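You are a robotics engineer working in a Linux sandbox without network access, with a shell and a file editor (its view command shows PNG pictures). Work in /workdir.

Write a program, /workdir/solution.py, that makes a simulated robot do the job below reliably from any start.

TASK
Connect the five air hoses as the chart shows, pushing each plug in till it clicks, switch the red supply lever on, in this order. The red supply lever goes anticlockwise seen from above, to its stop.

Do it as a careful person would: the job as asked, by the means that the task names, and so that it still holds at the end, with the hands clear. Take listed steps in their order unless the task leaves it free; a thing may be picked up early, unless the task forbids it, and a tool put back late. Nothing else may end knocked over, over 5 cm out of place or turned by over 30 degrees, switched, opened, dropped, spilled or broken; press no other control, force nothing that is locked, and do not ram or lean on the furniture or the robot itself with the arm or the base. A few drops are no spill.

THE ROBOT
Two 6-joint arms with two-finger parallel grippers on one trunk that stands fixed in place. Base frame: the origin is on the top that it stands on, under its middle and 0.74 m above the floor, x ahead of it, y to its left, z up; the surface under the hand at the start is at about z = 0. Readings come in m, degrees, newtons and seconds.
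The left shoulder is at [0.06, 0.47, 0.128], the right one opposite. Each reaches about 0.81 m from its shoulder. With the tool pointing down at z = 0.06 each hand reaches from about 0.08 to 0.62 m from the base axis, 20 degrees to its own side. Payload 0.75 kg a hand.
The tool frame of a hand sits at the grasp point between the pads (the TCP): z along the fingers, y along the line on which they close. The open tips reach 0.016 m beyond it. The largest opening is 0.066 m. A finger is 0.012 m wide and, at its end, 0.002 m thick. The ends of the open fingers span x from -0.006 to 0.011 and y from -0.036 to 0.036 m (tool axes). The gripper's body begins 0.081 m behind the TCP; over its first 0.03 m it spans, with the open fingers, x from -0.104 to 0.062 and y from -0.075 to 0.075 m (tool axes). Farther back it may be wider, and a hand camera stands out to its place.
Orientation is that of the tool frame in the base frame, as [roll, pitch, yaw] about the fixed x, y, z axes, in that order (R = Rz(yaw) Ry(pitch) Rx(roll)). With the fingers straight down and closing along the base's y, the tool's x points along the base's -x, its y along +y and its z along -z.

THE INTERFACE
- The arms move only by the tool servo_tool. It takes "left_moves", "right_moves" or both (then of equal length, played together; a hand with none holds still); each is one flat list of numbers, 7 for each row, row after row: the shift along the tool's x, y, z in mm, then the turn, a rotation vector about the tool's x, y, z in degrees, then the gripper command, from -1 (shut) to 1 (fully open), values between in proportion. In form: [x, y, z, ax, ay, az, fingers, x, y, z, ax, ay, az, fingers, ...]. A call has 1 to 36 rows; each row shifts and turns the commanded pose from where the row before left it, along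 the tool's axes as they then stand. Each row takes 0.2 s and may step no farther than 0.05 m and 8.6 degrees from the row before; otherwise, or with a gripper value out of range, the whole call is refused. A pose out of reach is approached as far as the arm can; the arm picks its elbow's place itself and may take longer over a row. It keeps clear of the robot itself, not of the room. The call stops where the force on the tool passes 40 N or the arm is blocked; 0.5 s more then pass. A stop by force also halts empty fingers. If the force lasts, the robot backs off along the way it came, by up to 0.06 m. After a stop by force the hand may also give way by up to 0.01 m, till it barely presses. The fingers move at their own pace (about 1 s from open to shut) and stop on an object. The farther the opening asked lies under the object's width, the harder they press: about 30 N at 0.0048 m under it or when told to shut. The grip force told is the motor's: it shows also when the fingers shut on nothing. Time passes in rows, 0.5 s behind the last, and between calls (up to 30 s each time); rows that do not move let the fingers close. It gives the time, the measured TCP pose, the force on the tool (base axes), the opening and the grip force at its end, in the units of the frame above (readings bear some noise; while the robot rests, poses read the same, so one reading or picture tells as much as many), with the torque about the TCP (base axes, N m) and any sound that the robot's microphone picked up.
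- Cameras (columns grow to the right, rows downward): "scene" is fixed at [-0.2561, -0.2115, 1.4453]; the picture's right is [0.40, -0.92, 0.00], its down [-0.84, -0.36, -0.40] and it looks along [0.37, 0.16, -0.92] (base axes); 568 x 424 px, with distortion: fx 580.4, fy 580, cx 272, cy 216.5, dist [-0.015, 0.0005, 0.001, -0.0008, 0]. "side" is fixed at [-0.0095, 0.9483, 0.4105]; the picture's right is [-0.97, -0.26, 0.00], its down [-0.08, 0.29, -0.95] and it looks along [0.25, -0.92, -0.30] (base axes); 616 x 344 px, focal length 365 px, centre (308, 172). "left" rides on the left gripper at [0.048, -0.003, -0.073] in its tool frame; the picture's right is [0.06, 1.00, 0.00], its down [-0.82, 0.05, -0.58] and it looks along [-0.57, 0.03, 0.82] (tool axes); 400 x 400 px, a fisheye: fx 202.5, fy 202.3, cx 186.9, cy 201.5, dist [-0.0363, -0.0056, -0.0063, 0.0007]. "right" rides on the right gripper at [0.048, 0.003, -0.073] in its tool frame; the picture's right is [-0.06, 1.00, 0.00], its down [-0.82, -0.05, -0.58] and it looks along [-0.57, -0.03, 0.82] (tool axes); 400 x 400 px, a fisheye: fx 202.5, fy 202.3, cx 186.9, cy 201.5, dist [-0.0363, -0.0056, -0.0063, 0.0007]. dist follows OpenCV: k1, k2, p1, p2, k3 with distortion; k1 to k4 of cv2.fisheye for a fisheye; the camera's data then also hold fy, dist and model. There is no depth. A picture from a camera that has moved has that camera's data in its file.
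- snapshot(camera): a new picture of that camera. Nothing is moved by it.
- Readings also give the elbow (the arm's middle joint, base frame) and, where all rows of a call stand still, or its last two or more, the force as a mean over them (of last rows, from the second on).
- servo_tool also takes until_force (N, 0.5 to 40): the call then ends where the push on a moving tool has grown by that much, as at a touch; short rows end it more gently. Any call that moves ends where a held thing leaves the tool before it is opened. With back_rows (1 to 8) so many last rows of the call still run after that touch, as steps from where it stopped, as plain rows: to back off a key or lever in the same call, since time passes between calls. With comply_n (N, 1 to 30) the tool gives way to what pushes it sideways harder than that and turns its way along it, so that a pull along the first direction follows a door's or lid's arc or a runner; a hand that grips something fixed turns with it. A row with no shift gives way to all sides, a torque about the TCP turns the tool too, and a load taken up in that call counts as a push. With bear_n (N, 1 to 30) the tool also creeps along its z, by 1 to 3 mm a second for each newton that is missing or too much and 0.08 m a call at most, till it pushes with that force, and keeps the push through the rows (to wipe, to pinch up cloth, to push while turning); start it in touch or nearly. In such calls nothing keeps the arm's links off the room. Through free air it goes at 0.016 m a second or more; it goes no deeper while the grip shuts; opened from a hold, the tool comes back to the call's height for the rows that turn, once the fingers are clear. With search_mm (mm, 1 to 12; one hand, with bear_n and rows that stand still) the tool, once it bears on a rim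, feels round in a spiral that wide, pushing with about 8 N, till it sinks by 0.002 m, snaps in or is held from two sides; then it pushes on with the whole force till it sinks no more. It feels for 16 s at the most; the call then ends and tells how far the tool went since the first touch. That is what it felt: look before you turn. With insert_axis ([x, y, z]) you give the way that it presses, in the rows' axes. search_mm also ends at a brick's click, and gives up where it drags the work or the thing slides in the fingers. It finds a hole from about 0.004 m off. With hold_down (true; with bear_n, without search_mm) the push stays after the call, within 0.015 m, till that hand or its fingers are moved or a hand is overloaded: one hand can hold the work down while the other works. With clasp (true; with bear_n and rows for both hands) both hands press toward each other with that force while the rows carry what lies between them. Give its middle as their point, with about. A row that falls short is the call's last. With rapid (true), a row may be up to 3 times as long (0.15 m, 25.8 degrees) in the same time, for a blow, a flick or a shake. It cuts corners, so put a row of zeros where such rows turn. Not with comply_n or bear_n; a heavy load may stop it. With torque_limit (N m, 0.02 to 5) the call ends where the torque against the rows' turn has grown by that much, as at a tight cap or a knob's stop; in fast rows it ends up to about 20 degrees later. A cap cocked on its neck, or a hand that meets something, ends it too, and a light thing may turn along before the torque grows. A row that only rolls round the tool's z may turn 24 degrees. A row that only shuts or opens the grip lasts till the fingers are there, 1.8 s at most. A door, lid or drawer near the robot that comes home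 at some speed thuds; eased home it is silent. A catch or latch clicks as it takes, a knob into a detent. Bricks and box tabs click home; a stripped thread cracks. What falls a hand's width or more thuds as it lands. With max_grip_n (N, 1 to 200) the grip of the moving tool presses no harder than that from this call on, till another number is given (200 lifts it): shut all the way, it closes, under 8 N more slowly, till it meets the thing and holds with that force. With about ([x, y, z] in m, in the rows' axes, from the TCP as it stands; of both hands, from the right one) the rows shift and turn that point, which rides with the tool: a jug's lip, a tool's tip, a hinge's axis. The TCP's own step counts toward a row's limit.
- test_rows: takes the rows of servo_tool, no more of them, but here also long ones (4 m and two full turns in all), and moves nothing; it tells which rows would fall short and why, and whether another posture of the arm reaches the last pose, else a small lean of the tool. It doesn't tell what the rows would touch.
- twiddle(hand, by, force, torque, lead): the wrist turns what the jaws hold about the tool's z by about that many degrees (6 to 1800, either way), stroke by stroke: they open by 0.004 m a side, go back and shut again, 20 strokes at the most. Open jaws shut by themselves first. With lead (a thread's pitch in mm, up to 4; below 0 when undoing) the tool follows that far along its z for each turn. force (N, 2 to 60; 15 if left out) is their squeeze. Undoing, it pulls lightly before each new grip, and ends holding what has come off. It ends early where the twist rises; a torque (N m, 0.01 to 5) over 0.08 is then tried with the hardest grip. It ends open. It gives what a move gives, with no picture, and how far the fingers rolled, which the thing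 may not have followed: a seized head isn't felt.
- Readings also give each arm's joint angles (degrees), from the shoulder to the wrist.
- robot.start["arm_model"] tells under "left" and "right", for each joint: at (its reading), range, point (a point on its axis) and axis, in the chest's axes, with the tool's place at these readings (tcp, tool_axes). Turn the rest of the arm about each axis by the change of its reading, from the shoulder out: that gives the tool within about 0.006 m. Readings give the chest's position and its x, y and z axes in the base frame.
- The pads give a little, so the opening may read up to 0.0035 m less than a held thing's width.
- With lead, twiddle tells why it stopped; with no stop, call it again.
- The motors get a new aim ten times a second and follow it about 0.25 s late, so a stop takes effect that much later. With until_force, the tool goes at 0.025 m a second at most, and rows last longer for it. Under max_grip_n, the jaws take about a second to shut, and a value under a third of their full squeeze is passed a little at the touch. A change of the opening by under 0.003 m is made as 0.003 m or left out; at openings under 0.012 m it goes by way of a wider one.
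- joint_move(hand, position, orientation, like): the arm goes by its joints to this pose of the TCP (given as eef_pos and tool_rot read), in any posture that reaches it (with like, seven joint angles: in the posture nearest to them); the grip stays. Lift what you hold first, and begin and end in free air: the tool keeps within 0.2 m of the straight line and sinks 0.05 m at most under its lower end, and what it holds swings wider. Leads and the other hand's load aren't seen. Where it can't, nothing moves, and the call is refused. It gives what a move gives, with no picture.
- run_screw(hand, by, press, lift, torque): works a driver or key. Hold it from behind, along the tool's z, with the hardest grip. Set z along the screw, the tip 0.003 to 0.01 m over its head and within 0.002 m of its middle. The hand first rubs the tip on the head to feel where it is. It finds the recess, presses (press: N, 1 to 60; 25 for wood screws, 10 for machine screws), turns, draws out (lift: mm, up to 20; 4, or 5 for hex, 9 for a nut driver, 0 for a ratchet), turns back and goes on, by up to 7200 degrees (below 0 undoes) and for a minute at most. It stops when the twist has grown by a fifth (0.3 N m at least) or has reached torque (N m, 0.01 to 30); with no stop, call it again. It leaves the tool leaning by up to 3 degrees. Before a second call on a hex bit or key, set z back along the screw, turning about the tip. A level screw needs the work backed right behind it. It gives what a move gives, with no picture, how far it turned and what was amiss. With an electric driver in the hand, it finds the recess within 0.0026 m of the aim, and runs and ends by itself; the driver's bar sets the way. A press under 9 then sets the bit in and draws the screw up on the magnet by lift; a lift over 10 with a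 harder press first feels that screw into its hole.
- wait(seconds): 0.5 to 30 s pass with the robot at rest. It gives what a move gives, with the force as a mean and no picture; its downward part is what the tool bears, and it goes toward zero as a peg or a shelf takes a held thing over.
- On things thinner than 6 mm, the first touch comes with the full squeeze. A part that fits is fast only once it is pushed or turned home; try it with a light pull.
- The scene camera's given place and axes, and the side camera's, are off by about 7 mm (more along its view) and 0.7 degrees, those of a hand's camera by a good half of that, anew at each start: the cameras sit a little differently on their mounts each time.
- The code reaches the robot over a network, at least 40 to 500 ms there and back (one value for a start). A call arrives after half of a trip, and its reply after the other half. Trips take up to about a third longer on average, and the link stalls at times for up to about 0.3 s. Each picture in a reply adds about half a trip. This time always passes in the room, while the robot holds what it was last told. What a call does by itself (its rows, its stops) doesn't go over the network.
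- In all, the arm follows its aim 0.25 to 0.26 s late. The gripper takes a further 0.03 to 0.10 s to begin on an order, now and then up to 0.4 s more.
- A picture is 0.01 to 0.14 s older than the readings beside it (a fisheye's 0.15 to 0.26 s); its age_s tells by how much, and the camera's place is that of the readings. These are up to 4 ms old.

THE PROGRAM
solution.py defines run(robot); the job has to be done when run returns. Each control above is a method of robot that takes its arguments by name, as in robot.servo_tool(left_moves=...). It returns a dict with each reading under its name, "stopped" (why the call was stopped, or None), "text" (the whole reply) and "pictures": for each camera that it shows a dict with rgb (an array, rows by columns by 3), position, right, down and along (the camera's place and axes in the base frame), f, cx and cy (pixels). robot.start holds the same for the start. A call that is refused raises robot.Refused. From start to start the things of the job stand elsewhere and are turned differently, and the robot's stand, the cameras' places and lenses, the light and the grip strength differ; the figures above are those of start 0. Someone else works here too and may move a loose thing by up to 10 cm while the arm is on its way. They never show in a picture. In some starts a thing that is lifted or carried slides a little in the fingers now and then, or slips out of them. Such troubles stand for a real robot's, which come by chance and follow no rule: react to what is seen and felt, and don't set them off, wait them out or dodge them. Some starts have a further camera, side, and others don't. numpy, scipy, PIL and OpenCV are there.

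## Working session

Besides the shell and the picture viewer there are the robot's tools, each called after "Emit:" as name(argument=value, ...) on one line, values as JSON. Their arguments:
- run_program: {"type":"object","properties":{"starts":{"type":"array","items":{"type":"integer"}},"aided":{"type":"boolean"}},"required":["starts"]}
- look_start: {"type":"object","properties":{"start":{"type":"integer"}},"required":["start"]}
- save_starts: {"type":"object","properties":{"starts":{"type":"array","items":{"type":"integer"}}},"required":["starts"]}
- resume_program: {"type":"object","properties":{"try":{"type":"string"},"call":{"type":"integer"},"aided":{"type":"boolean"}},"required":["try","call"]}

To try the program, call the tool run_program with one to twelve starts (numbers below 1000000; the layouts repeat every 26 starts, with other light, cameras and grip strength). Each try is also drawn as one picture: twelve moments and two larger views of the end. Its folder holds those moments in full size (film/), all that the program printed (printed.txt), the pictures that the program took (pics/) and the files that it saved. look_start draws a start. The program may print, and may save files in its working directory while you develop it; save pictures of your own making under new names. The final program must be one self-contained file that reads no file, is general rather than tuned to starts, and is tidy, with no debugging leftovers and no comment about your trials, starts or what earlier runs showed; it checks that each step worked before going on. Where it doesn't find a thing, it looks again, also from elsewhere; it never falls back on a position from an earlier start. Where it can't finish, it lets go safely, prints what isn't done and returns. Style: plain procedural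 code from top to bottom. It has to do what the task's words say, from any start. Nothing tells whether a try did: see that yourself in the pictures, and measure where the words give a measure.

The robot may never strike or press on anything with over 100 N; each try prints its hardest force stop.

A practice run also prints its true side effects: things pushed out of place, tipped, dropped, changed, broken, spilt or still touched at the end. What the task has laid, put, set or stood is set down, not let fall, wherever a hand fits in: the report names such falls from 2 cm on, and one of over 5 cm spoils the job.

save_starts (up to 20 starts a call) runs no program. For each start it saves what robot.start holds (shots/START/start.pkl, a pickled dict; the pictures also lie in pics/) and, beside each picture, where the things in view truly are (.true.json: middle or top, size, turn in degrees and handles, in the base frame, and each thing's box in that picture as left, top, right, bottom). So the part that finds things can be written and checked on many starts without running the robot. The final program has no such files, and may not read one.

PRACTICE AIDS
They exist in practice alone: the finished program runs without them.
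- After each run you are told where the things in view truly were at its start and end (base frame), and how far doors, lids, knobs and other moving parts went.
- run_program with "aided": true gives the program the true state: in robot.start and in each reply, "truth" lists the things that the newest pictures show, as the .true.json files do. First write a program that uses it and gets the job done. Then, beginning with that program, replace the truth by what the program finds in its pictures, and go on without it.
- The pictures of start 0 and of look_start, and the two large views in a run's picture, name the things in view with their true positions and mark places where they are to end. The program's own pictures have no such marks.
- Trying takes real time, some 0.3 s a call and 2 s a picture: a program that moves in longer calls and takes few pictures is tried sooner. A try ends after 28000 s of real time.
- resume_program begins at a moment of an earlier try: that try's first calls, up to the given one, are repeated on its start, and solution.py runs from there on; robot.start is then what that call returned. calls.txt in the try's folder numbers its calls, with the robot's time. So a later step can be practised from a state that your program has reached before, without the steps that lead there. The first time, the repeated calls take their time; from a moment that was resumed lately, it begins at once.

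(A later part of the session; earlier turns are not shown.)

```bash
cd /workdir; cat src/50_act.py
```

```text
# ---------------------------------------------------------------- looking for the plugs

def travel(job, arm, place, angles):
    """Go there over the top of everything, and round the arm's own base."""
    place, angles = np.array(place, float), np.array(angles, float)
    legs = []
    if np.linalg.norm((place - arm.place)[:2]) > 0.04 or np.abs(angles - arm.angles).max() > 25:
        start, end = (within_reach(arm, np.r_[at[:2], max(at[2], CRUISE_Z)], held)
                      for at, held in ((arm.place, arm.angles), (place, angles)))
        legs += [(np.r_[arm.place[:2], max(arm.place[2], CARRY_Z)], arm.angles, 0.03), (start, arm.angles, 0.045)]
        (near, first), (far, last) = ((np.hypot(*(at - arm.shoulder)[:2]), bearing(at - arm.shoulder)) for at in (start, end))
        for t, turned in ((0.25, 0.12), (0.5, 0.5), (0.75, 0.88), (1.0, 1.0)):
            at = arm.shoulder + (near + (far - near) * t) * heading(first + (last - first) * t)
            at = np.array([min(at[0], max(start[0], end[0], 0.3)), at[1], start[2] + (end[2] - start[2]) * t])
            now = arm.angles + (angles - arm.angles) * turned + [(last - first) * (t - turned), 0, 0]
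            legs.append((within_reach(arm, at, now), now, 0.045))
    return move(job, arm, *legs, (place, angles, 0.03), rest=2)


def park(job, arm):
    """Take the empty hand to its lookout."""
    arm.opening = FULL_OPENING
    for _ in range(3):
        if np.linalg.norm(arm.place - lookout(arm)) > 0.001 or arm.adrift:
            travel(job, arm, lookout(arm), (0, 0, LOOKOUT_PITCH))
            regain_command(job, arm)


def other_arm(job, arm):
    return job.arms['right' if arm.hand == 'left' else 'left']


def note_plugs(job, cam):
    """Add what a picture shows to what is known of the loose plugs and of the litter of hoses."""
    for plug in find_plugs(job, cam, [colour for colour in COLOURS if free_ports(job, colour)]):
        for colour, place in job.phantoms:
            if colour == plug.colour and np.linalg.norm(place - plug.place) < 0.02:
                plug.doubt, plug.sharpness = plug.doubt + 0.5, plug.sharpness / 3
        job.sightings.append(plug)
    job.litter = np.maximum(job.litter, sample(cam, cam['things'], bench_grid(0.004, LITTER_STEP)))
    job.plugs = []
    for plug in sorted(job.sightings, key=lambda plug: -plug.sharpness):
        alike = sum(other.colour == plug.colour for other in job.plugs)
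        if alike < len(free_ports(job, plug.colour)) and all(
                np.linalg.norm(plug.place - other.place) > (0.028 if other.colour == plug.colour else 0.01)
                for other in job.plugs):
            job.plugs.append(plug)
            plug.hose = max((other.hose for other in job.sightings if other.colour == plug.colour
                             and np.linalg.norm(other.place - plug.place) < 0.015), key=len)


def litter_at(job, points):
    cells = (points - flat(BENCH_CORNER)) / LITTER_STEP
    return map_coordinates(cv2.blur(job.litter, (15, 15)), [cells.real, cells.imag], order=1)


def note_hidden_plugs(job, cams):
    """Where a plug has not been found for sure, follow its hose from the other end to tell where it must be."""
    for colour in COLOURS:
        sure = [plug for plug in job.plugs if plug.colour == colour and plug.doubt < 1]
        known = anchor_of(job, colour) or next(iter(sure), None)
        if known is None or len(sure) == len(free_ports(job, colour)):
            continue
        trace = max((trace_hose(cam, known) for cam in cams), key=len)
        if trace and trace[-1].length > 0.12 and trace[-1].place[2] < 0.015:
            place = trace[-1].place - (HOSE_LENGTH - trace[-1].length - COLLAR_END) * heading(trace[-1].yaw)
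            hose = [Record(**dict(vars(point), length=HOSE_LENGTH - point.length, yaw=point.yaw + 180))
                    for point in trace[::-1] if point.place[2] < 0.015]
            job.plugs = [plug for plug in job.plugs if plug.colour != colour] + sure + [Record(
                colour=colour, place=np.r_[place[:2], LYING_Z], yaw=wrapped(hose[0].yaw), hose=hose, doubt=1, hidden=True)]


def look_round(job, last):
    """Find the loose plugs, from as many places as it takes. last is the arm that is still out over the bench."""
    job.sightings, job.litter, cams = [], np.zeros(bench_grid(0, LITTER_STEP).shape[:2]), []
    views = [(last, (0.2, 0.08, 0.22), -20), (last, None, 0), (other_arm(job, last), None, 0)]
    extra = [((0.2, 0.08, 0.22), 70), ((0.29, 0.3, 0.2), 90), ((0.12, 0.17, 0.17), -100), ((0.27, 0.12, 0.17), -90),
             ((0.3, 0.42, 0.2), 0)]
    views += [(arm, place, yaw) for place, yaw in extra for arm in (other_arm(job, last), last)]
    for count, (arm, place, yaw) in enumerate(views):
        if count >= 3 and sum(plug.doubt < (0.5 if count < 7 else 1) for plug in job.plugs) == len(PORT_Y) - len(job.seated):
            break
        if place is None:
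            park(job, arm)
        else:
            park(job, other_arm(job, arm))
            arm.opening, angles = FULL_OPENING, (yaw * arm.side, 0, LOOKOUT_PITCH)
            place = np.array(place) * [1, arm.side, 1]
            place[0] = min(place[0], job.rail[0] - 0.1)
            travel(job, arm, within_reach(arm, place, angles), angles)
        cams.append(snapshot(job, arm))
        note_plugs(job, cams[-1])
    note_hidden_plugs(job, cams)
    print('  look', count, ' '.join('%s(%.2f,%.2f,%d)%s' % (p.colour[:3], *p.place[:2], p.yaw, '?' * bool(p.doubt >= 0.5) + 'H' * p.hidden) for p in job.plugs))  #dev


def look_closer(job, grasp):
    """The plug as seen from just above it, following it if it has been moved; None if it is gone."""
    arm, plug = grasp.arm, grasp.plug
    park(job, other_arm(job, arm))
    arm.opening = FULL_OPENING
    for height in (HOVER_Z, 0.17):
        place = np.r_[grasp.place[:2], height]
        if room_for_hand(job, place, grasp.angles, FULL_OPENING) < 0.012:
            place[2] = max(place[2], 0.125)
        travel(job, arm, within_reach(arm, place, grasp.angles), grasp.angles)
        mates = [other.place for other in job.plugs if other.colour == plug.colour and other is not plug]
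        seen = [other for other in find_plugs(job, snapshot(job, arm), [plug.colour])
                if np.linalg.norm(other.place - plug.place) < (0.03 if height == HOVER_Z else 0.13)
                and all(np.linalg.norm(other.place - place) > 0.02 for place in mates)]
        if seen:
            closest = min(seen, key=lambda other: np.linalg.norm(other.place - plug.place))
            closest.close = arm if np.linalg.norm(closest.place - plug.place) < 0.03 else None
            return closest
    return None


def best_move(job, focus):
    """The cheapest move, its plug checked from close by; None where there is nothing to be done."""
    note_lines(job)
    moves, latest = [move for plug in job.plugs for move in moves_for(job, plug, focus)], None
    for patience in range(8):
        if not any(not focus or move.plug.colour in focus and move.cost < 45 for move in moves):
            break
        best = min(moves, key=lambda move: move.cost - (1 + patience) * (move.plug is latest))
        plug = best.plug
        if best.kind == 'tug' or plug is latest and plug.close is best.grasp.arm:
            return best
        latest = look_closer(job, best.grasp)
        print('  closer', plug.colour, plug.place[:2].round(3), 'cost %.1f' % best.cost, '->', latest and (latest.place[:2].round(3), round(latest.yaw)))  #dev
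        moves = [move for move in moves if move.plug is not plug or not latest and move.kind == 'tug']
        if latest:
            job.plugs = [other for other in job.plugs if other is not plug] + [latest]
            note_lines(job)
            moves += moves_for(job, latest, focus)
        else:
            job.phantoms.append((plug.colour, plug.place))
    return None


def next_move(job):
    """Hoses tangle least when each is finished before the next is begun."""
    begun = list({plug.colour for plug in job.plugs if len(free_ports(job, plug.colour)) == 1})
    return begun and best_move(job, begun) or best_move(job, [])


# ---------------------------------------------------------------- picking, carrying and laying down

def lowest_tip(arm):
    place, axes = tool_pose(arm)
    return (place + (FINGER_ENDS + np.sign(FINGER_ENDS) * [0, max(arm.width / 2 - BODY_RADIUS, 0), 0]) @ axes.T)[:, 2].min()


def way_down(angles):
    """The fingers go down along their own lean."""
    return tool_axes(angles)[:, 2] * [1, 1, 0] * (abs(angles[1]) > 5) - UP


def descend(job, arm, place, angles):
    """Lower the hand to a place at the bench in steps, each making up for how far it trailed the last."""
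    lead = np.zeros(3)
    for height, step in ((0.028, 0.015), (0.007, 0.009), (0.0, 0.004)):
        goal = place - way_down(angles) * height
        if not move(job, arm, (goal + lead, angles, step), rest=1, until_force=25):
            return False
        error = goal - tool_pose(arm)[0]
        lead += np.clip(error, -0.008, 0.008) if height > 0.01 else np.clip(error, -0.002, 0.002)
    if error[2] < -0.0015:
        return move(job, arm, (goal + lead, angles, 0.004), rest=1, until_force=25)
    return True


def rise(job, arm):
    place = arm.place - way_down(arm.angles) * max(CARRY_Z - arm.place[2], 0.02)
    return move(job, arm, (place, arm.angles, 0.015), rest=1)


def holding(arm):
    return 0.0125 < arm.width < 0.0215


def pick(job, grasp):
    """Take the plug from the bench and lift it. Gives what is known of it in the fingers, or None."""
    arm, angles = grasp.arm, grasp.angles
    arm.opening = grasp.opening
    if not travel(job, arm, grasp.place - way_down(angles) * 0.05, angles):
        return None
    reached = descend(job, arm, grasp.place, angles)
    print('   down', mm(tool_pose(arm)[0] - grasp.place), 'gap', mm(lowest_tip(arm)), arm.force, end=' ')  #dev
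    if reached and lowest_tip(arm) < 0.0075:
        set_fingers(job, arm, 0.0)
        print('width', mm(arm.width), end=' ')  #dev
        if not holding(arm):
            set_fingers(job, arm, grasp.opening)
    place, axes = tool_pose(arm)
    depth = (axes.T @ (grasp.plug.place - place))[2]
    rise(job, arm)
    print('lifted', mm(arm.width))  #dev
    if arm.opening == 0 and holding(arm):
        return Record(arm=arm, colour=grasp.plug.colour, grasp=grasp, caught=False, clicked=False,
                      stem_first=grasp.plug.plain, numbers=np.array([GRIP_X, 0, depth, 0, angles[2], 0]))
    return None


def hose_needed(job, anchor, place, yaw):
    """The length of hose from a seated plug to a plug with this pose."""
    chord = (place + COLLAR_END * heading(yaw) - anchor.place - COLLAR_END * heading(anchor.yaw))[:2]
    bends = np.radians(np.abs([wrapped(bearing(chord) - job.rail[2] - 180), wrapped(bearing(chord) - yaw)]))
    return np.linalg.norm(chord) + BEND_RADIUS * (bends - np.sin(bends)).sum()


def carry(job, held, place, angles):
    """Carry the plug there, out round the front of the hoses that hang from the rail. If it catches, go back."""
    arm, anchor = held.arm, anchor_of(job, held.colour)

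    def clear_of_loops(at):
        height = CARRY_Z + (OVER_LOOPS_Z - CARRY_Z) * near_loops(job, flat(at), 0.04)
        return np.r_[at[:2], height]

    legs = [(clear_of_loops(arm.place), arm.angles, 0.025)]
    start, end = to_rail(job.rail, arm.place), to_rail(job.rail, place)
    for t in np.linspace(0, 1, 8)[1:-1]:
        x, y, _ = start + (end - start) * [t, min(max(t - 0.1, 0) / 0.7, 1), 0]
        now = arm.angles + (angles - arm.angles) * t
        if abs(end[1] - start[1]) > 0.06:
            loops = any(other.colour != held.colour and abs(PORT_Y[port] - y) < 0.12 for port, other in job.seated.items())
            x = min(x, LANE_X + (0.01 if loops else 0.04)) if t < 0.8 else x
        for x in sorted(np.arange(x - 0.1, PORT_X - 0.05, 0.01), key=lambda other: abs(other - x)):
            at = clear_of_loops(from_rail(job.rail, [x, y, 0]))
            yaw = now[0] + 180 * held.grasp.reversed
            if (reach_left(arm, at, now) > 0 and room_for_hand(job, at, now, 0.02) > 0.015
                    and (anchor is None or hose_needed(job, anchor, at, yaw) < HOSE_LENGTH - 0.005)):
                legs.append((at, now, 0.025))
                break
    held.caught = not move(job, arm, *legs, (clear_of_loops(place), angles, 0.02), rest=2)
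    if held.caught:
        nearest = np.argmin([np.linalg.norm(leg[0] - arm.place) for leg in legs])
        move(job, arm, *legs[nearest::-1], rest=2)
    return holding(arm) and not held.caught


def let_go(job, arm):
    set_fingers(job, arm, 0.028)
    rise(job, arm)


def lay_down(job, held, spots):
    """Set the plug down on the first of these spots that the arm can reach, else where it was taken."""
    arm = held.arm
    ways = ((spot.place, laying_angles(job, held.grasp, spot)) for spot in spots)
    place, angles = next((way for way in ways if way[1] is not None), (held.grasp.plug.place, held.grasp.angles))
    place = grip_place(place, angles)
    above = place - way_down(angles) * (CARRY_Z - place[2])
    if holding(arm) and (held.caught or not carry(job, held, above, angles)):
        place, angles = arm.place + way_down(arm.angles) * (arm.place[2] - place[2]), arm.angles
    if holding(arm):
        descend(job, arm, place, angles)
    let_go(job, arm)


def tug(job, grasp, pull):
    """Pinch a hose and draw it along just above the bench. Tells whether that worked."""
    arm, angles, drawn = grasp.arm, grasp.angles, False
    arm.opening, low = grasp.opening, grasp.place - 0.0013 * UP
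    if travel(job, arm, low - way_down(angles) * 0.05, angles) and descend(job, arm, low, angles):
        set_fingers(job, arm, 0.0)
        print('   pinch', mm(arm.width), mm(lowest_tip(arm)), arm.force)  #dev
        if 0.0005 < arm.width < 0.007:
            legs = [(arm.place + share * pull + height * UP, angles, 0.01)
                    for share, height in ((0.05, 0.02), (0.2, 0.032), (0.85, 0.032), (1, 0.008))]
            drawn = move(job, arm, *legs, rest=1, until_force=30)
    let_go(job, arm)
    return drawn


# ---------------------------------------------------------------- seating a plug

def seating_angles(job, held, port):
    """The tool's angles that put the held plug along the port, or None where the hand cannot stand so."""
    yaw, pitch = job.rail[2] - held.numbers[3], held.numbers[4]
    for spare in (0.02, 0.012, 0.003):
        lean = seating_lean(job, held.arm, port, pitch, spare)
        if lean is not None and -16 < pitch < 32:
            return np.array([yaw, lean, pitch])
    return None


def find_mouth(job, cam, port):
    """The middle of the port's mouth, corrected across the line of sight by the picture."""
    expected = port_place(job.rail, port)
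    for place, _, _ in find_bores(cam, job.rail, expected, 0.007, 0.007)[:1]:
        sight = unit(place - cam['position'])
        return cam['position'] + sight * (sight @ (expected - cam['position']))
    return None


def likely_offset(misses):
    """Where to aim, from the mouth as it is seen, given where the stem has already met the port's face."""
    spots = plane_grid(np.zeros(3), [0, 1, 0], [0, 0, 1], (-0.004, 0.0041), (-0.004, 0.0041), 0.0005).reshape(-1, 3)
    odds = 1 / (1 + (spots[:, 1] / 0.0017) ** 2 + (spots[:, 2] / 0.0024) ** 2) ** 3
    for miss in misses:
        odds *= 1 - 0.9 * np.exp(-(np.linalg.norm((spots - miss)[:, 1:], axis=1) / 0.0014) ** 4)
    return spots[((np.linalg.norm(spots[:, None] - spots, axis=2) < 0.0012) @ odds).argmax()]


def pushing_pose(job, held, depth, force, tilt):
    """Where to send the tool so that the stem's tip stands at this depth in the port and pushes with this force.

    The joints are springs, so they are commanded as far beyond as the force bends them.
    """
    arm, axis, axes = held.arm, heading(job.rail[2]), tool_axes(held.angles + [0, 0, tilt])
    tip = axes @ tip_in_tool(held)
    q = inverse(arm, held.aim + depth * axis - tip + held.lead, axes, arm.q)
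    torques = forward(arm, q)[2].T @ np.r_[force * axis, np.cross(tip, force * axis)]
    place, axes, _ = forward(arm, q + torques / JOINT_STIFFNESS)
    return place, tool_angles(axes, held.angles)


def steer(job, held, depth, thrusts=((0, 0),), step=0.045):
    """Send the stem's tip to this depth, with these pairs of force and tilt in turn.

    Leaves in held.tip where it has got to: its depth, and how far it is left of the aim and above it.
    Before the port the hand makes up for how far it trails; in the bore it follows the plug instead.
    """
    arm, rail_axes = held.arm, attitude(job.rail[2])
    through = move(job, arm, *[(*pushing_pose(job, held, depth, *thrust), step) for thrust in thrusts], rest=1)
    held.tip = (stem_tip(held) - held.aim) @ rail_axes
    error, in_free_air = np.clip(held.tip - [depth, 0, 0], -0.004, 0.004), depth < -0.002 or not holding(arm)
    if in_free_air or held.tip[0] < 0.003:
        held.lead = held.lead - rail_axes @ (error * [0.5 * in_free_air, 0.5, 0.5])
    else:
        held.aim = held.aim + rail_axes @ (error * [0, 0.3, 0.3])
    print('   press %.1f %d' % (depth * 1000, max(thrusts)[0] + 0.0), mm(held.tip), mm(held.lead), held.arm.force, mm(held.arm.width), 'SNAP' * ('snap' in job.heard), 'ROCK' * (len(thrusts) > 4))  #dev
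    return through and holding(arm)


def line_up(job, held):
    """Bring the stem onto the port's axis a little before it, coming from behind as it will go on."""
    return all(steer(job, held, depth, step=0.006) for depth in (-0.04, -0.032, -0.026, -0.022, -0.019))


def creep_up(job, held):
    """Close in on the port's face in short steps, and once more if the stem arrives off the axis."""
    for again in range(3):
        if again and not steer(job, held, -0.022, step=0.006):
            return False
        if not all(steer(job, held, depth) for depth in np.arange(-0.0155, -0.002, 0.0025)):
            return False
        if np.linalg.norm(held.tip[1:]) < 0.001:
            break
    return True


def feel_in(job, held):
    """Push the stem in, harder only as long as it gives way. Tells whether it is in the bore."""
    for depth, force, reached in ((-0.0005, 0, -1), (0.002, 0, -1), (0.004, 2, -1), (0.005, 4, 0.0015),
                                  (0.006, 8, 0.003), (0.008, 13, 0.0055)):
        if not steer(job, held, depth, [(force, 0)]) or held.tip[0] < reached:
            return False
    return True


def push_home(job, held):
    """Push in short thrusts, each harder than the last, until the plug clicks. Ends with the force eased off."""
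    steady = min(23, STEADY_TORQUE / lever_arm(job, held.arm, held.port))
    rocking = [(steady, tilt) for tilt in (0, 1.5, 3, 1.5, 0, -1.5, -3, -1.5, 0)]
    for thrusts in ([(18, 0)] * 2, [(23, 0)] * 2, rocking, [(28, 0)] * 2, [(32, 0)] * 2):
        if 'snap' not in job.heard and holding(held.arm) and 0.004 < held.tip[0] < PORT_DEPTH + 0.004:
            steer(job, held, min(held.tip[0] + 0.003, PORT_DEPTH), thrusts + [(13, 0)])
    if 'snap' in job.heard:
        held.clicked = True
        steer(job, held, held.tip[0] + 0.002, [(16, 0)])
    steer(job, held, held.tip[0] - 0.002, step=0.02)


def seat(job, held, port):
    """Put the held plug into the port. Tells whether it went in; held.clicked tells whether it is home."""
    arm, mouth, misses = held.arm, port_place(job.rail, port), []
    held.port, held.aim, held.lead = port, mouth, np.array([0.002, 0.0, 0.002])
    held.angles, job.heard = seating_angles(job, held, port), ''
    if held.angles is None or not carry(job, held, mouth - 0.08 * heading(job.rail[2]), held.angles):
        return False
    for _ in range(7):
        if not line_up(job, held):
            break
        cam = snapshot(job, arm)
        seen = see_held_plug(arm, cam, held)
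        print('   held', seen, held.note, mm(held.numbers[:3]), held.numbers[3:].round(1), check_truth(job, held))  #dev
        angles = seating_angles(job, held, port)
        if not seen or angles is None:
            break
        change, held.angles = np.abs(angles - held.angles).max(), angles
        if change > 6:
            continue
        found = find_mouth(job, cam, port)
        print('   mouth', None if found is None else mm(found - port_place(job.rail, port)), mm(likely_offset(misses)))  #dev
        mouth = mouth if found is None else found
        held.aim = mouth + attitude(job.rail[2]) @ likely_offset(misses)
        if not creep_up(job, held):
            break
        if feel_in(job, held):
            push_home(job, held)
            if held.clicked or held.tip[0] > 0.008:
                return True
        else:
            misses.append((stem_tip(held) - mouth) @ attitude(job.rail[2]))
    move(job, arm, (tool_pose(arm)[0] - 0.04 * heading(job.rail[2]), held.angles, 0.01), rest=1)
    return False


# ---------------------------------------------------------------- checking a connection

def inspect(job, held):
    """How far this plug stands out of its port, seen from just above it; None where the port is empty."""
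    arm, angles = held.arm, (job.rail[2], 0, 0)
    park(job, other_arm(job, arm))
    arm.opening = FULL_OPENING
    for aside in (0.0, 0.025, -0.025):
        place = from_rail(job.rail, [PORT_X, PORT_Y[held.port] + aside, 0.115])
        travel(job, arm, within_reach(arm, place, angles), angles)
        out = standing_out(job, snapshot(job, arm), held.port)
        print('   inspect', held.port, None if out is None else mm(out), standing_out.note)  #dev
        if out is not None:
            return out
    return None


def push_again(job, held, out):
    """Take a plug afresh that stands out of its port by so much, and push it home. Tells whether one was there."""
    arm, depth, there = held.arm, max(PORT_DEPTH - out, 0.005), True
    held.numbers = np.array([GRIP_X - 0.002, 0, 0.008, 0, 10, 0])
    held.angles, job.heard = seating_angles(job, held, held.port), ''
    place = held.aim + (depth - 0.016) * heading(job.rail[2]) - tool_axes(held.angles) @ tip_in_tool(held)
    if arm.adrift:
        regain_command(job, arm)
    arm.opening = 0.028
    if travel(job, arm, place + 0.05 * UP, held.angles) and descend(job, arm, place, held.angles):
        for short in (0.012, 0.009, 0.006, 0.003, 0.0):
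            steer(job, held, depth - short)
        set_fingers(job, arm, 0.0)
        print('   again', mm(arm.width))  #dev
        there = holding(arm)
        if there and steer(job, held, depth + 0.002, [(8, 0)]):
            push_home(job, held)
    let_go(job, arm)
    return there


def secure(job, port):
    """See that the plug in this port is home, pushing it again where it is not. Strike it off where it has come out."""
    held = job.seated[port]
    out = inspect(job, held)
    for _ in range(3):
        if out is not None and (out > 0.0022 or not held.clicked):
            out = inspect(job, held) if push_again(job, held, out) else None
    if out is None:
        print('The', job.seated.pop(port).colour, 'hose has come out of', PORT_NAMES[port])
    return out is not None and out < (0.003 if held.clicked else 0.0015)


# ---------------------------------------------------------------- making a move

def firmly_held(held):
    return abs(held.numbers[0] - GRIP_X) < 0.007 and held.numbers[2] < 0.0175


def make_move(job, move):
    """Pick the plug and seat it, or bring it to where it can be taken better."""
    grasp, arm, plug = move.grasp, move.grasp.arm, move.plug
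    failure = (plug.colour, grasp.plug.place, grasp.angles)
    print('%.0f' % job.reply['time'], arm.hand, plug.colour, plug.place[:2].round(3), grasp.angles.round(), grasp.opening, 'grasp %.1f cost %.1f' % (grasp.cost, move.cost), '->', PORT_NAMES[move.port] if move.kind == 'seat' else (move.spot.place[:2].round(3), round(move.spot.yaw)) if move.kind == 'shift' else ('TUG', grasp.place[:2].round(3), move.pull[:2].round(2)), 'PINNED' * bool(pinned_length(job, plug)))  #dev
    if move.kind != 'seat':
        job.shifts.append(plug.colour)
    if move.kind == 'tug':
        park(job, other_arm(job, arm))
        if not tug(job, grasp, move.pull):
            job.failures.append(failure)
        return
    held = pick(job, grasp)
    if held is None:
        job.failures.append(failure)
        let_go(job, arm)
    elif move.kind == 'shift':
        lay_down(job, held, [move.spot])
    elif not see_held_plug(arm, snapshot(job, arm), held):
        print('   not seen', held.note)  #dev
        job.failures.append(failure)
        lay_down(job, held, [])
    elif (firmly_held(held) or len(job.misses) > 3) and seat(job, held, move.port):
        let_go(job, arm)
        held.grasp, job.seated[move.port] = None, held
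        if held.clicked or secure(job, move.port):
            print('The', plug.colour, 'hose has clicked into', PORT_NAMES[move.port])
    else:
        print('   NOT SEATED', mm(held.numbers[:3]))  #dev
        job.misses.append((arm.hand, move.port))
        lay_down(job, held, resting_places(job, plug, [plug.colour]))
    if held and held.caught:
        job.snags.append((plug.colour, plug.place))
```

```bash
cd /workdir; cat src/20_vision.py
```

```text
# ---------------------------------------------------------------- seeing

def balanced(rgb):
    """The picture divided by the colour of the grey bench, which fills most of it."""
    pixels = rgb[::3, ::3].reshape(-1, 3).astype(np.float32)
    top = pixels.max(1)
    grey = pixels[(top - pixels.min(1) < 0.22 * top) & (top > 0.55 * np.percentile(top, 88))]
    return rgb.astype(np.float32) / np.median(grey if len(grey) else pixels + 1, 0)


def colour_maps(image, reach):
    """For each hose colour, how much of every pixel has it. Black is told from what lies within reach px."""
    hue, saturation, value = cv2.split(cv2.cvtColor(cv2.GaussianBlur(image, (0, 0), 0.5), cv2.COLOR_RGB2HSV))
    strength = saturation * value / (value + 0.1)
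    maps = {name: np.clip((strength / full - 0.15) / 0.7, 0, 1) * (np.abs(wrapped(hue - tint)) < 24)
            * np.clip((value - 0.25) / 0.15, 0, 1) for name, (tint, full) in TINTS.items()}
    size = 2 * int(reach) + 1
    around = cv2.morphologyEx(cv2.GaussianBlur(np.minimum(value, 1.1), (0, 0), 1.5), cv2.MORPH_CLOSE,
                              cv2.getStructuringElement(cv2.MORPH_ELLIPSE, (size, size)))
    maps['black'] = (np.clip((0.68 - value / np.sqrt(np.maximum(around, 0.05))) / 0.26, 0, 1) * (around > 0.45)
                     * np.clip((0.4 - strength) / 0.12, 0, 1))
    return maps


def peaks(score, least, apart):
    """Places of the local maxima of a map, the highest first."""
    found, score = [], score.copy()
    while len(found) < 12:
        _, top, _, (column, row) = cv2.minMaxLoc(score)
        if top < least:
            break
        found.append((row, column))
        cv2.circle(score, (column, row), int(apart), -1.0, -1)
    return found


def plane_grid(origin, first, second, first_span, second_span, step):
    a, b = np.meshgrid(np.arange(*first_span, step), np.arange(*second_span, step), indexing='ij')
    return origin + a[..., None] * np.asarray(first) + b[..., None] * np.asarray(second)


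def bench_grid(height, step):
    return plane_grid([*BENCH_CORNER, height], [1, 0, 0], [0, 1, 0], (0, 0.8), (0, 1.4), step)


def find_main_valve(cam):
    """A rough rail pose (x, y, heading) from the big blue block, or None."""
    low, high = np.array(MAIN_VALVE)
    grid = bench_grid(high[2] - 0.012, 0.002)
    blue = (sample(cam, colour_maps(cam['image'], 3)['blue'], grid) > 0.5).astype(np.uint8)
    blue = cv2.morphologyEx(cv2.morphologyEx(blue, cv2.MORPH_OPEN, np.ones((5, 5))), cv2.MORPH_CLOSE, np.ones((9, 9)))
    count, labels, stats, _ = cv2.connectedComponentsWithStats(blue)
    if count < 2:
        return None
    points = grid[labels == 1 + stats[1:, 4].argmax()][:, :2]
    middle, sides, angle = cv2.minAreaRect(points.astype(np.float32))
    yaw = (angle + (90 if sides[0] > sides[1] else 0) + 90) % 180 - 90
    if not 0.85 < max(sides) / (high[1] - low[1]) < 1.35 or not 0.04 < min(sides) < 0.13:
        return None
    return np.r_[middle - (attitude(yaw) @ (low + high) / 2)[:2], yaw]


def read_chart(cam, rail):
    """Which two ports each colour joins on the chart, or None where the picture does not tell.

    The chart draws the ports as a row of dots, spaced like those on the rail, with a wire hanging from each.
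    """
    step, axes = 0.00125, attitude(rail[2], 0, CHART_SLOPE)
    grid = plane_grid(from_rail(rail, [CHART_FOOT_X, 0, 0]), -axes[:, 0], -axes[:, 1], (-0.38, -0.04), (-0.2, 0.6), step)
    sheet = sample(cam, cam['image'], grid)
    paper = cv2.blur(cv2.morphologyEx(cv2.blur(sheet, (3, 3)), cv2.MORPH_CLOSE, np.ones((15, 15))), (15, 15))
    inks = colour_maps(sheet / (paper + 0.01), 7)
    upright = np.tile(np.float32([-1.5] + [0] * 5 + [1] * 3 + [0] * 5 + [-1.5]), (11, 1)) / 33
    wires = np.array([cv2.dilate(cv2.filter2D(inks[colour], -1, upright), np.ones((3, 3))) for colour in COLOURS])
    wires[-1] = np.minimum(wires[-1], 0.4) - wires[:-1].max(0)
    any_wire, fits = np.sqrt(np.clip(wires.max(0), 0, 1)), []
    for scale, slant in product(np.arange(0.5, 0.72, 0.008), np.arange(-0.12, 0.121, 0.02)):
        dots = np.round(np.outer(PORT_Y[0] - np.array(PORT_Y), [slant, 1]) * scale / step).astype(int) + [40, 0]
        score = sum(any_wire[row:row + len(grid) - 80, column:column + 310] for row, column in dots)
        fits.append((score.max(), dots + np.unravel_index(score.argmax(), score.shape)))
    rows, columns = max(fits, key=lambda fit: fit[0])[1].T
    seen = wires[:, rows, columns]
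    wiring = {colour: tuple(np.flatnonzero(seen.argmax(0) == i).tolist()) for i, colour in enumerate(COLOURS)}
    read_chart.note = (seen.max(0).min(), np.sort(seen, 0)[-2].max(), rows[0], columns[0], columns[-1] - columns[0], rows[-1] - rows[0])  #dev
    return wiring if seen.max(0).min() > 0.08 and all(len(ports) == 2 for ports in wiring.values()) else None


def find_bores(cam, rail, around, sideways, upright):
    """Dark bores in blue collars on the ports' plane near a point: (place, pixel, score), best first."""
    step, edge = 0.0004, 16
    spans = [(-half - edge * step, half + (edge + 0.5) * step) for half in (upright, sideways)]
    grid = plane_grid(around, [0, 0, 1], heading(rail[2] + 90), *spans, step)
    face = sample(cam, cam['image'], grid)
    radius = (np.hypot(*np.mgrid[-edge:edge + 1, -edge:edge + 1]) * step).astype(np.float32)
    pattern, within = np.clip((radius - 0.0023) / 0.0014, 0, 1), (radius < 0.006).astype(np.float32)
    blueness = face[..., 2] - face[..., 0]
    score = sum(np.nan_to_num(cv2.matchTemplate(layer, pattern, cv2.TM_CCOEFF_NORMED, mask=within), 0, 0, 0, 0)
                for layer in (blueness, face[..., 2])) / 2
    collar = cv2.matchTemplate(blueness, pattern * within / (pattern * within).sum(), cv2.TM_CCORR)
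    score = (score * (collar > 0.15)).astype(np.float32)
    found = []
    for row, column in peaks(score, 0.58, 0.012 / step):
        window = np.s_[max(row - 3, 0):row + 4, max(column - 3, 0):column + 4]
        weight = np.maximum(score[window] - 0.85 * score[row, column], 0)[..., None]
        place = (grid[edge:-edge, edge:-edge][window] * weight).sum((0, 1)) / weight.sum()
        found.append((place, project(cam, place), score[row, column]))
    return found


def learn_fingers(arm, cams):
    """The open fingers are what stays dark in all pictures; their corners locate the camera."""
    light = np.percentile([cv2.GaussianBlur(cam['image'].max(2), (0, 0), 0.6) for cam in cams], 85, axis=0)
    light = light.astype(np.float32)
    arm.fingers = cv2.dilate((light < 0.6).astype(np.uint8), np.ones((5, 5))) > 0
    on_tool = placed_camera(arm, cams[0], np.zeros(3), np.eye(3), np.zeros(12))
    arm.corner_pixels = []
    for side, (u, v) in zip((-1, 1), project(on_tool, FINGER_CORNERS).astype(int)):
        patch = cv2.resize(light[v - 28:v + 28, u - 28:u + 28], None, fx=4, fy=4)
        dark = patch < (np.percentile(patch, 4) + np.percentile(patch, 70)) / 2
        labels = cv2.connectedComponents(cv2.morphologyEx(dark.astype(np.uint8), cv2.MORPH_OPEN, np.ones((3, 3))))[1]
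        rows, columns = np.nonzero(labels == 1 + np.bincount(labels[-1], minlength=2)[1:].argmax())
        corner = (rows + 0.8 * side * columns).argmin()
        arm.corner_pixels.append((np.array([columns[corner], rows[corner]]) + 0.5) / 4 - 0.5 + [u - 28, v - 28])


def free_view(job, cam):
    """Which pixels can show the open bench: not the fingers, the rail, seated plugs or the robot."""
    hidden = job.arms[cam['hand']].fingers.astype(np.uint8)
    hidden[:4] = hidden[:, :4] = hidden[:, -4:] = 1
    solids = [from_rail(job.rail, corners(((low[0], y, low[2]), (high[0], min(y + 0.05, high[1]), high[2]))))
              for low, high in RAIL_BOXES for y in np.arange(low[1], high[1], 0.05)]
    solids += [port_place(job.rail, port) + corners(((-0.032, -0.012, -0.01), (0, 0.012, 0.01))) @ attitude(job.rail[2]).T
               for port in job.seated]
    for (x, y), radius, top in robot_posts(job):
        solids.append(np.vstack([ring(z, radius)[:, [1, 2, 0]] for z in (0, top)]) + [x, y, 0])
    for solid in solids:
        if (unit(solid - cam['position']) @ cam['along']).min() > 0.1:
            cv2.fillConvexPoly(hidden, np.round(outline(cam, solid)).astype(np.int32), 1)
    return (hidden == 0).astype(np.float32)


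def robot_posts(job):
    """The robot's own feet as upright cylinders: (middle, radius, top)."""
    posts = [((0.0, 0.0), 0.040, 0.035), ((0.0, 0.0), 0.028, 0.09), ((-0.015, 0.0), 0.02, 0.3)]
    for arm in job.arms.values():
        posts += [(arm.shoulder[:2], 0.100, 0.012), (arm.shoulder[:2], 0.065, 0.16),
                  (arm.shoulder[:2] - [0.08, 0], 0.065, 0.09)]
    return posts


def plug_edges(cam, place, axes):
    """Points on the edges of a plug that the camera sees, their normals in the picture, and which edge has which."""
    eye = (cam['position'] - place) @ axes
    rear, front = ring(-BODY_HALF, BODY_RADIUS, 6), ring(BODY_HALF, BODY_RADIUS, 6)
    facing = ring(0, 1, 6, 30) @ eye > 0.866 * BODY_RADIUS
    lines = [(rear[i], front[i]) for i in range(6) if facing[i] or facing[i - 1]]
    lines += [(front[i], front[(i + 1) % 6]) for i in range(6) if facing[i]]
    lines += [(rear[i], rear[(i + 1) % 6]) for i in range(6) if facing[i] or eye[0] < -BODY_HALF]
    on_body = len(lines)

    def rim(x, radius, angle):
        return ring(x, radius, 1, bearing(eye[1:]) + angle)[0]

    lines += [(rim(-BODY_HALF, 0.0045, a), rim(COLLAR_END, 0.004, a)) for a in (-95, 95)]
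    lines += [(rim(-BODY_HALF, 0.0045, a), rim(-BODY_HALF, 0.0045, a + 45)) for a in (-45, 0)]
    lines += [(rim(COLLAR_END, 0.0027, -40), rim(COLLAR_END, 0.0027, 40))]
    on_collar = len(lines)
    lines += [(rim(BODY_HALF, STEM_RADIUS, a), rim(STEM_TIP - 0.001, STEM_RADIUS, a)) for a in (-90, 90)]
    lines += [(rim(STEM_TIP, 0.0026, -35), rim(STEM_TIP, 0.0026, 35))]
    counts = [int(np.linalg.norm(b - a) / 0.0015) + 2 for a, b in lines]
    points = np.vstack([a + (b - a) * np.linspace(0.12, 0.88, count)[:, None] for (a, b), count in zip(lines, counts)])
    ways, edge = np.repeat([unit(b - a) for a, b in lines], counts, 0), np.repeat(range(len(lines)), counts)
    pixels = project(cam, place + points @ axes.T)
    collar = np.vstack([ring(-BODY_HALF, COLLAR_RADIUS), ring(COLLAR_END, COLLAR_RADIUS), ring(-0.03, 0.002)])
    clear_of_collar, clear_of_body = (outside(outline(cam, place + solid @ axes.T), pixels) > 1.5
                                      for solid in (collar, np.vstack([rear, front])))
    shown = np.where(edge < on_body, clear_of_collar, (edge < on_collar) | clear_of_body)
    if 'free' in cam:
        shown &= sample(cam, cam['free'], place + points[None] @ axes.T)[0] > 0.5
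    along = unit(project(cam, place + (points + 0.001 * ways) @ axes.T) - pixels)
    return points[shown], along[shown, ::-1] * [1, -1], (edge[shown] == np.unique(edge[shown])[:, None]) * 1.0


def edge_score(image, pixels, normals, members, reach):
    """How well edges of the picture run through these pixels, for each set of them."""
    first, second = (cv2.remap(image, (pixels + side * reach * normals).astype(np.float32), None, cv2.INTER_LINEAR)
                     for side in (-1, 1))
    counts = members.sum(1)
    contrast = np.linalg.norm(members @ (first - second), axis=-1) / counts
    return np.sqrt(contrast + 0.02) @ np.sqrt(counts) / np.sqrt(counts).sum()


def fit_plug(cam, pose_of, trials, shifts, steps, penalty):
    """Fit a plug's edges to a picture: (score, numbers). The first three numbers are the plug's place.

    Every trial is tried at all shifts; the best few are then refined by multiples of steps.
    """
    def edges_at(numbers):
        points, normals, members = plug_edges(cam, *pose_of(numbers))

        def score(trial, moved, reach):
            place, axes = pose_of(trial)
            pixels = project(cam, place + points @ axes.T + moved[:, None])
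            return edge_score(cam['soft'], pixels, normals, members, reach) - penalty(trial)

        return score if len(points) > 20 else lambda trial, moved, reach: np.zeros(len(moved))

    starts, fits = [], []
    for trial in trials:
        scores = edges_at(trial)(trial, shifts, 1.5)
        starts.append((scores.max(), np.r_[trial[:3] + shifts[scores.argmax()], trial[3:]]))
    for _, start in sorted(starts, key=lambda pair: -pair[0])[:3]:
        score, count = edges_at(start), len(steps)
        result = minimize(lambda by: -score(start + by @ steps, np.zeros((1, 3)), 1.0)[0], np.zeros(count),
                          method='Nelder-Mead', options=dict(initial_simplex=np.vstack([np.zeros(count), np.eye(count)]),
                                                             xatol=0.1, fatol=2e-4, maxfev=70 * count))
        fits.append((-result.fun, start + result.x @ steps))
    return max(fits, key=lambda pair: pair[0])


def arcs(lengths, bends):
    """Points on arcs that leave the origin along x: a row for each bend (radians a metre)."""
    length, bend = np.meshgrid(lengths, bends)
    return np.stack([length * np.sinc(bend * length / np.pi), bend * length ** 2 / 2, 0 * length], -1)


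def hose_evidence(cam, seen, place, yaw):
    """How clearly a hose leaves a lying plug backward, straight or bent."""
    local = arcs(np.arange(0.005, 0.035, 0.002), np.arange(-30.0, 30.1, 2.5)) - [COLLAR_END, 0, 0.002]
    return max(sample(cam, seen, place + (local + [0, side, 0]) @ attitude(yaw + 180).T).mean(1).max()
               for side in (-0.002, 0, 0.002))


def trace_hose(cam, plug):
    """Follow the hose back from a plug as far as it is seen: records of length, place and heading."""
    bends, sides = np.arange(-45.0, 45.1, 2.5), np.arange(-0.002, 0.0021, 0.001)
    ahead = arcs(np.arange(0.002, 0.031, 0.002), bends) + np.outer(sides, [0, 1, 0])[:, None, None]
    place, yaw, trace = plug.place + COLLAR_END * heading(plug.yaw), plug.yaw + 180, []
    for length in np.arange(0.01, HOSE_LENGTH - 0.015, 0.01):
        place = np.r_[place[:2], 0.005 + (plug.place[2] - LYING_Z) * np.cos(min(length / HANGING_LENGTH, 1) * np.pi / 2) ** 2]
        points = place + ahead @ attitude(yaw).T
        cover = np.array([sample(cam, cam['maps'][plug.colour], layer).mean(1) for layer in points])
        side, bend = np.unravel_index((cover - np.abs(bends) / 600 - np.abs(sides)[:, None] * 20).argmax(), cover.shape)
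        if cover[side, bend] < 0.35:
            break
        stretch = points[side, bend, None, :5]
        place, yaw = stretch[0, -1], yaw + np.degrees(bends[bend] * 0.01)
        under = [colour for colour in COLOURS if colour != plug.colour and (
            sample(cam, cam['maps'][colour], stretch) - sample(cam, cam['maps'][plug.colour], stretch)).max() > 0.5]
        trace.append(Record(colour=plug.colour, length=length, place=place, yaw=yaw + 180, cam=cam, under=under))
    return trace


def find_plugs(job, cam, colours=COLOURS):
    """The plugs that lie on the bench in a hand camera's picture, taken with open fingers."""
    step, height = 0.0015, cam['position'][2]
    cam['free'] = free_view(job, cam)
    cam['maps'] = {colour: seen * cam['free'] for colour, seen in colour_maps(cam['image'], 0.024 * cam['f'] / height).items()}
    cam['things'] = np.minimum(sum(cam['maps'].values()), 1)
    span = (-min(1.4 * height, 0.5), min(1.4 * height, 0.5))
    grid = plane_grid([*cam['position'][:2], LYING_Z], [1, 0, 0], [0, 1, 0], span, span, step)
    on_bench = (to_rail(job.rail, grid)[..., 0] < 0.04) & (np.abs(grid[..., 1]) < 0.62) & (grid[..., 0] > -0.085)
    disc = cv2.getStructuringElement(cv2.MORPH_ELLIPSE, (11, 11)).astype(np.float32)
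    plugs, every = [], sample(cam, cam['things'], grid)
    for colour in colours:
        seen = cam['maps'][colour]
        plan = (sample(cam, seen, grid) * on_bench).astype(np.float32)
        plan = np.maximum(plan, np.minimum(cv2.dilate(plan, disc[2:-2, 2:-2]), 0.5 * every))
        for spot in peaks(cv2.filter2D(plan, -1, disc / disc.sum()), 0.55, 0.02 / step):
            plug = examine_plug(cam, seen, colour, grid[spot])
            if plug and all(np.linalg.norm(plug.place - other.place) > 0.012 for other in plugs):
                plug.clutter, plug.hose = clutter_round(cam, plug), trace_hose(cam, plug)
                plugs.append(plug)
    return plugs


def darker_than_bench(cam, place, yaw):
    """How many times lighter it is just outside a plug's outline than in it, nearly all round. Shadows fade instead."""
    body = np.vstack([ring(x, BODY_RADIUS, 6) for x in (-BODY_HALF, BODY_HALF)])
    border = outline(cam, place + body @ attitude(yaw).T)
    reach = max(1.5, 0.0015 * pixels_per_metre(cam, place))
    pixels = np.round(border.mean(0)).astype(int) + np.mgrid[-40:41, -40:41].reshape(2, -1).T
    pixels = pixels[((pixels >= 0) & (pixels < cam['free'].shape[::-1])).all(1)]
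    gap, value = outside(border, pixels), cam['image'][pixels[:, 1], pixels[:, 0]].max(1)
    halo = (gap > reach) & (gap < 2 * reach)
    return np.percentile(value[halo], 25) / (np.percentile(value[gap < 0], 40) + 0.01)


def examine_plug(cam, seen, colour, spot):
    """The plug at a blob of its colour, or None where the blob is something else."""
    box = plane_grid(np.zeros(3), [1, 0, 0], [0, 1, 0], (-0.011, 0.0115), (-0.007, 0.0075), 0.002)
    yaws = sorted(range(0, 360, 10), key=lambda yaw: -sample(cam, seen, spot + box @ attitude(yaw).T).mean()
                  - 0.3 * hose_evidence(cam, seen, spot, yaw))
    shifts = plane_grid(np.zeros(3), [1, 0, 0], [0, 1, 0], (-0.0078, 0.008), (-0.0078, 0.008), 0.0013).reshape(-1, 3)
    score, numbers = fit_plug(cam, lambda n: (n[:3], attitude(n[3])), [np.r_[spot, yaw] for yaw in yaws[:10]],
                              shifts, np.diag([0.0007, 0.0007, 0, 4.0])[[0, 1, 3]], lambda n: 0)
    place, yaw = numbers[:3], numbers[3]
    behind, before = hose_evidence(cam, seen, place, yaw), hose_evidence(cam, seen, place, yaw + 180)
    body = place + box @ attitude(yaw).T
    visible, filled = sample(cam, cam['free'], place + 1.3 * box @ attitude(yaw).T).mean(), sample(cam, seen, body).mean()
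    covered = sample(cam, cam['things'], body).mean() - filled
    if score < 0.33 or visible < 0.6 or filled < 0.25 or filled + 0.5 * covered < 0.5:
        return None
    if colour == 'black' and (filled < 0.7 or darker_than_bench(cam, place, yaw) < 1.28):
        return None
    return Record(colour=colour, place=place, yaw=wrapped(yaw + (180 if before > behind + 0.2 else 0)), close=None, hidden=False,
                  dark=2, score=score, filled=filled, behind=behind, before=before,  #dev
                  doubt=max(0.3 - abs(behind - before), 0) * 2.5 + max(0.85 - visible, 0) * 2 + max(0.6 - filled, 0) * 2,
                  pixel=project(cam, place), sharpness=pixels_per_metre(cam, place) * filled * visible ** 2,
                  plain=visible > 0.95 and filled > 0.8 and behind > before + 0.3)


NEAR_PLUG = plane_grid(np.zeros(3), [1, 0, 0], [0, 1, 0], (-0.03, 0.0305), (-0.04, 0.0405), 0.001)


def clutter_round(cam, plug):
    """What lies on NEAR_PLUG besides the plug itself: hoses count 1, other plugs 5."""
    x, y = NEAR_PLUG[..., 0], NEAR_PLUG[..., 1]
    grid = plug.place + NEAR_PLUG @ attitude(plug.yaw).T
    own = (np.abs(y) < BODY_RADIUS + 0.003) & (x < BODY_HALF + 0.004) | (np.abs(y) < 0.005)
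    foreign = sample(cam, cam['things'] - cam['maps'][plug.colour], grid)
    clutter = np.where(own, foreign, sample(cam, cam['things'], grid - [0, 0, 0.004]))
    solid = cv2.morphologyEx((clutter > 0.5).astype(np.uint8), cv2.MORPH_OPEN, np.ones((8, 8)))
    return clutter + 4 * solid


def finger_points(opening, side):
    """Points on one finger's hull, in the tool frame."""
    return np.array([[0.0025 + front * min(0.0065 + 0.31 * up, 0.024),
                      side * (opening / 2 + outer * min(0.002 + 0.36 * up, 0.017)), FINGER_TIP_Z - up]
                     for up in (0, 0.008, 0.016, 0.026, 0.038, 0.05, 0.075) for front in (-1, 1) for outer in (0, 1)])


def held_axes(numbers):
    """A held plug's axes in the tool frame. Its numbers: place, yaw, the tool's pitch that levels it, roll."""
    return (attitude(numbers[3], 0, -numbers[4]).T * [-1, 1, -1]).T @ attitude(0, numbers[5])


def see_held_plug(arm, cam, held):
    """Bring the plug's pose in the fingers up to date. Tells whether it is there, stem first.

    The picture shows the stem's tip well, but the plug's angles only roughly: small changes of these are ignored.
    """
    on_tool, last = placed_camera(arm, cam, np.zeros(3), np.eye(3), arm.errors), held.numbers
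    sight = unit(last[:3] - on_tool['position'])
    ways = np.eye(6)
    ways[0, :3], ways[2, :3] = np.cross([0, 1, 0], sight), sight
    shifts = np.array(list(product(np.arange(-12, 12.1, 0.8), (-1, -0.5, 0, 0.5, 1), (-3, 0, 3)))) @ ways[:3, :3] / 1000
    trials = [np.r_[last[0], 0, last[2], 0, last[4] + change, roll] for change in range(-18, 19, 6)
              for roll in ((0, -12, 12) if arm.width > 0.0157 else (30, -18, 18))]

    def surprise(n):
        return (((n[4] - last[4]) / 10) ** 2 + ((n[2] - last[2]) / 0.004) ** 2) / 100

    score, numbers = fit_plug(on_tool, lambda n: (n[:3], held_axes(n)), trials, shifts,
                              np.diag([0.0005, 0.0003, 0.0015, 1.0, 3.0, 5.0]) @ ways, surprise)
    place, axes = numbers[:3], held_axes(np.r_[numbers[:5], 0])
    body = plane_grid(np.zeros(3), [1, 0, 0], [0, 1, 0], (-0.002, 0.008), (-0.004, 0.0045), 0.002)
    hose = plane_grid(np.zeros(3), [0, 1, 0], [1, 0, 0], (-0.002, 0.0025), (-0.0275, -0.024), 0.001)
    on_body, on_hose = (has_colour(sample(on_tool, cam['image'], place + grid @ axes.T), held.colour, glint).mean()
                        for grid, glint in ((body, 0.95), (hose, 0.5)))
    held.note = 'score %.2f body %.2f hose %.2f' % (score, on_body, on_hose)  #dev
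    if score < 0.33 or on_body < 0.3 or on_hose < 0.2 and not held.stem_first:
        return False
    held.stem_first = True
    tip = numbers[:3] + STEM_TIP * axes[:, 0]
    numbers[3:5] -= np.clip(numbers[3:5] - [0, last[4]], *UNSURE_ANGLES)
    held.numbers = np.r_[tip - STEM_TIP * held_axes(numbers)[:, 0], numbers[3:]]
    return True


def standing_out(job, cam, port):
    """How far the plug in this port stands out beyond its seat, or None where no such plug is there."""
    colour, axes = job.seated[port].colour, attitude(job.rail[2])
    seat = port_place(job.rail, port) + (PORT_DEPTH - STEM_TIP) * axes[:, 0]
    shifts = plane_grid(np.zeros(3), axes[:, 0], axes[:, 1], (-0.013, 0.0031), (-0.004, 0.0041), 0.0008).reshape(-1, 3)
    steps = np.diag([0.0005, 0.0005, 0, 2.0, 6.0])[[0, 1, 3, 4]]
    score, numbers = fit_plug(cam, lambda n: (n[:3], attitude(n[3], n[4])),
                              [np.r_[seat, job.rail[2], roll] for roll in range(0, 60, 12)], shifts, steps, lambda n: 0)
    body = plane_grid(np.zeros(3), [1, 0, 0], [0, 1, 0], (-0.007, 0.0075), (-0.004, 0.0045), 0.002)
    filled = has_colour(sample(cam, cam['image'], numbers[:3] + body @ axes.T), colour, 0.7).mean()
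    standing_out.note = 'score %.2f filled %.2f side %.1f' % (score, filled, 1000 * (numbers[:3] - seat) @ axes[:, 1])  #dev
    return (seat - numbers[:3]) @ axes[:, 0] if score > 0.3 and filled > 0.4 else None


def has_colour(pixels, colour, glint):
    """Which pixels have this colour. Black may glint up to that share of the bench's lightness."""
    hue, saturation, value = cv2.split(cv2.cvtColor(pixels, cv2.COLOR_RGB2HSV))
    if colour == 'black':
        return (value < glint) & (saturation * value < 0.13)
    return (np.abs(wrapped(hue - TINTS[colour][0])) < 24) & (saturation > 0.2)


def tip_in_tool(held):
    return held.numbers[:3] + STEM_TIP * held_axes(held.numbers)[:, 0]


def stem_tip(held):
    place, axes = tool_pose(held.arm)
    return place + axes @ tip_in_tool(held)
```

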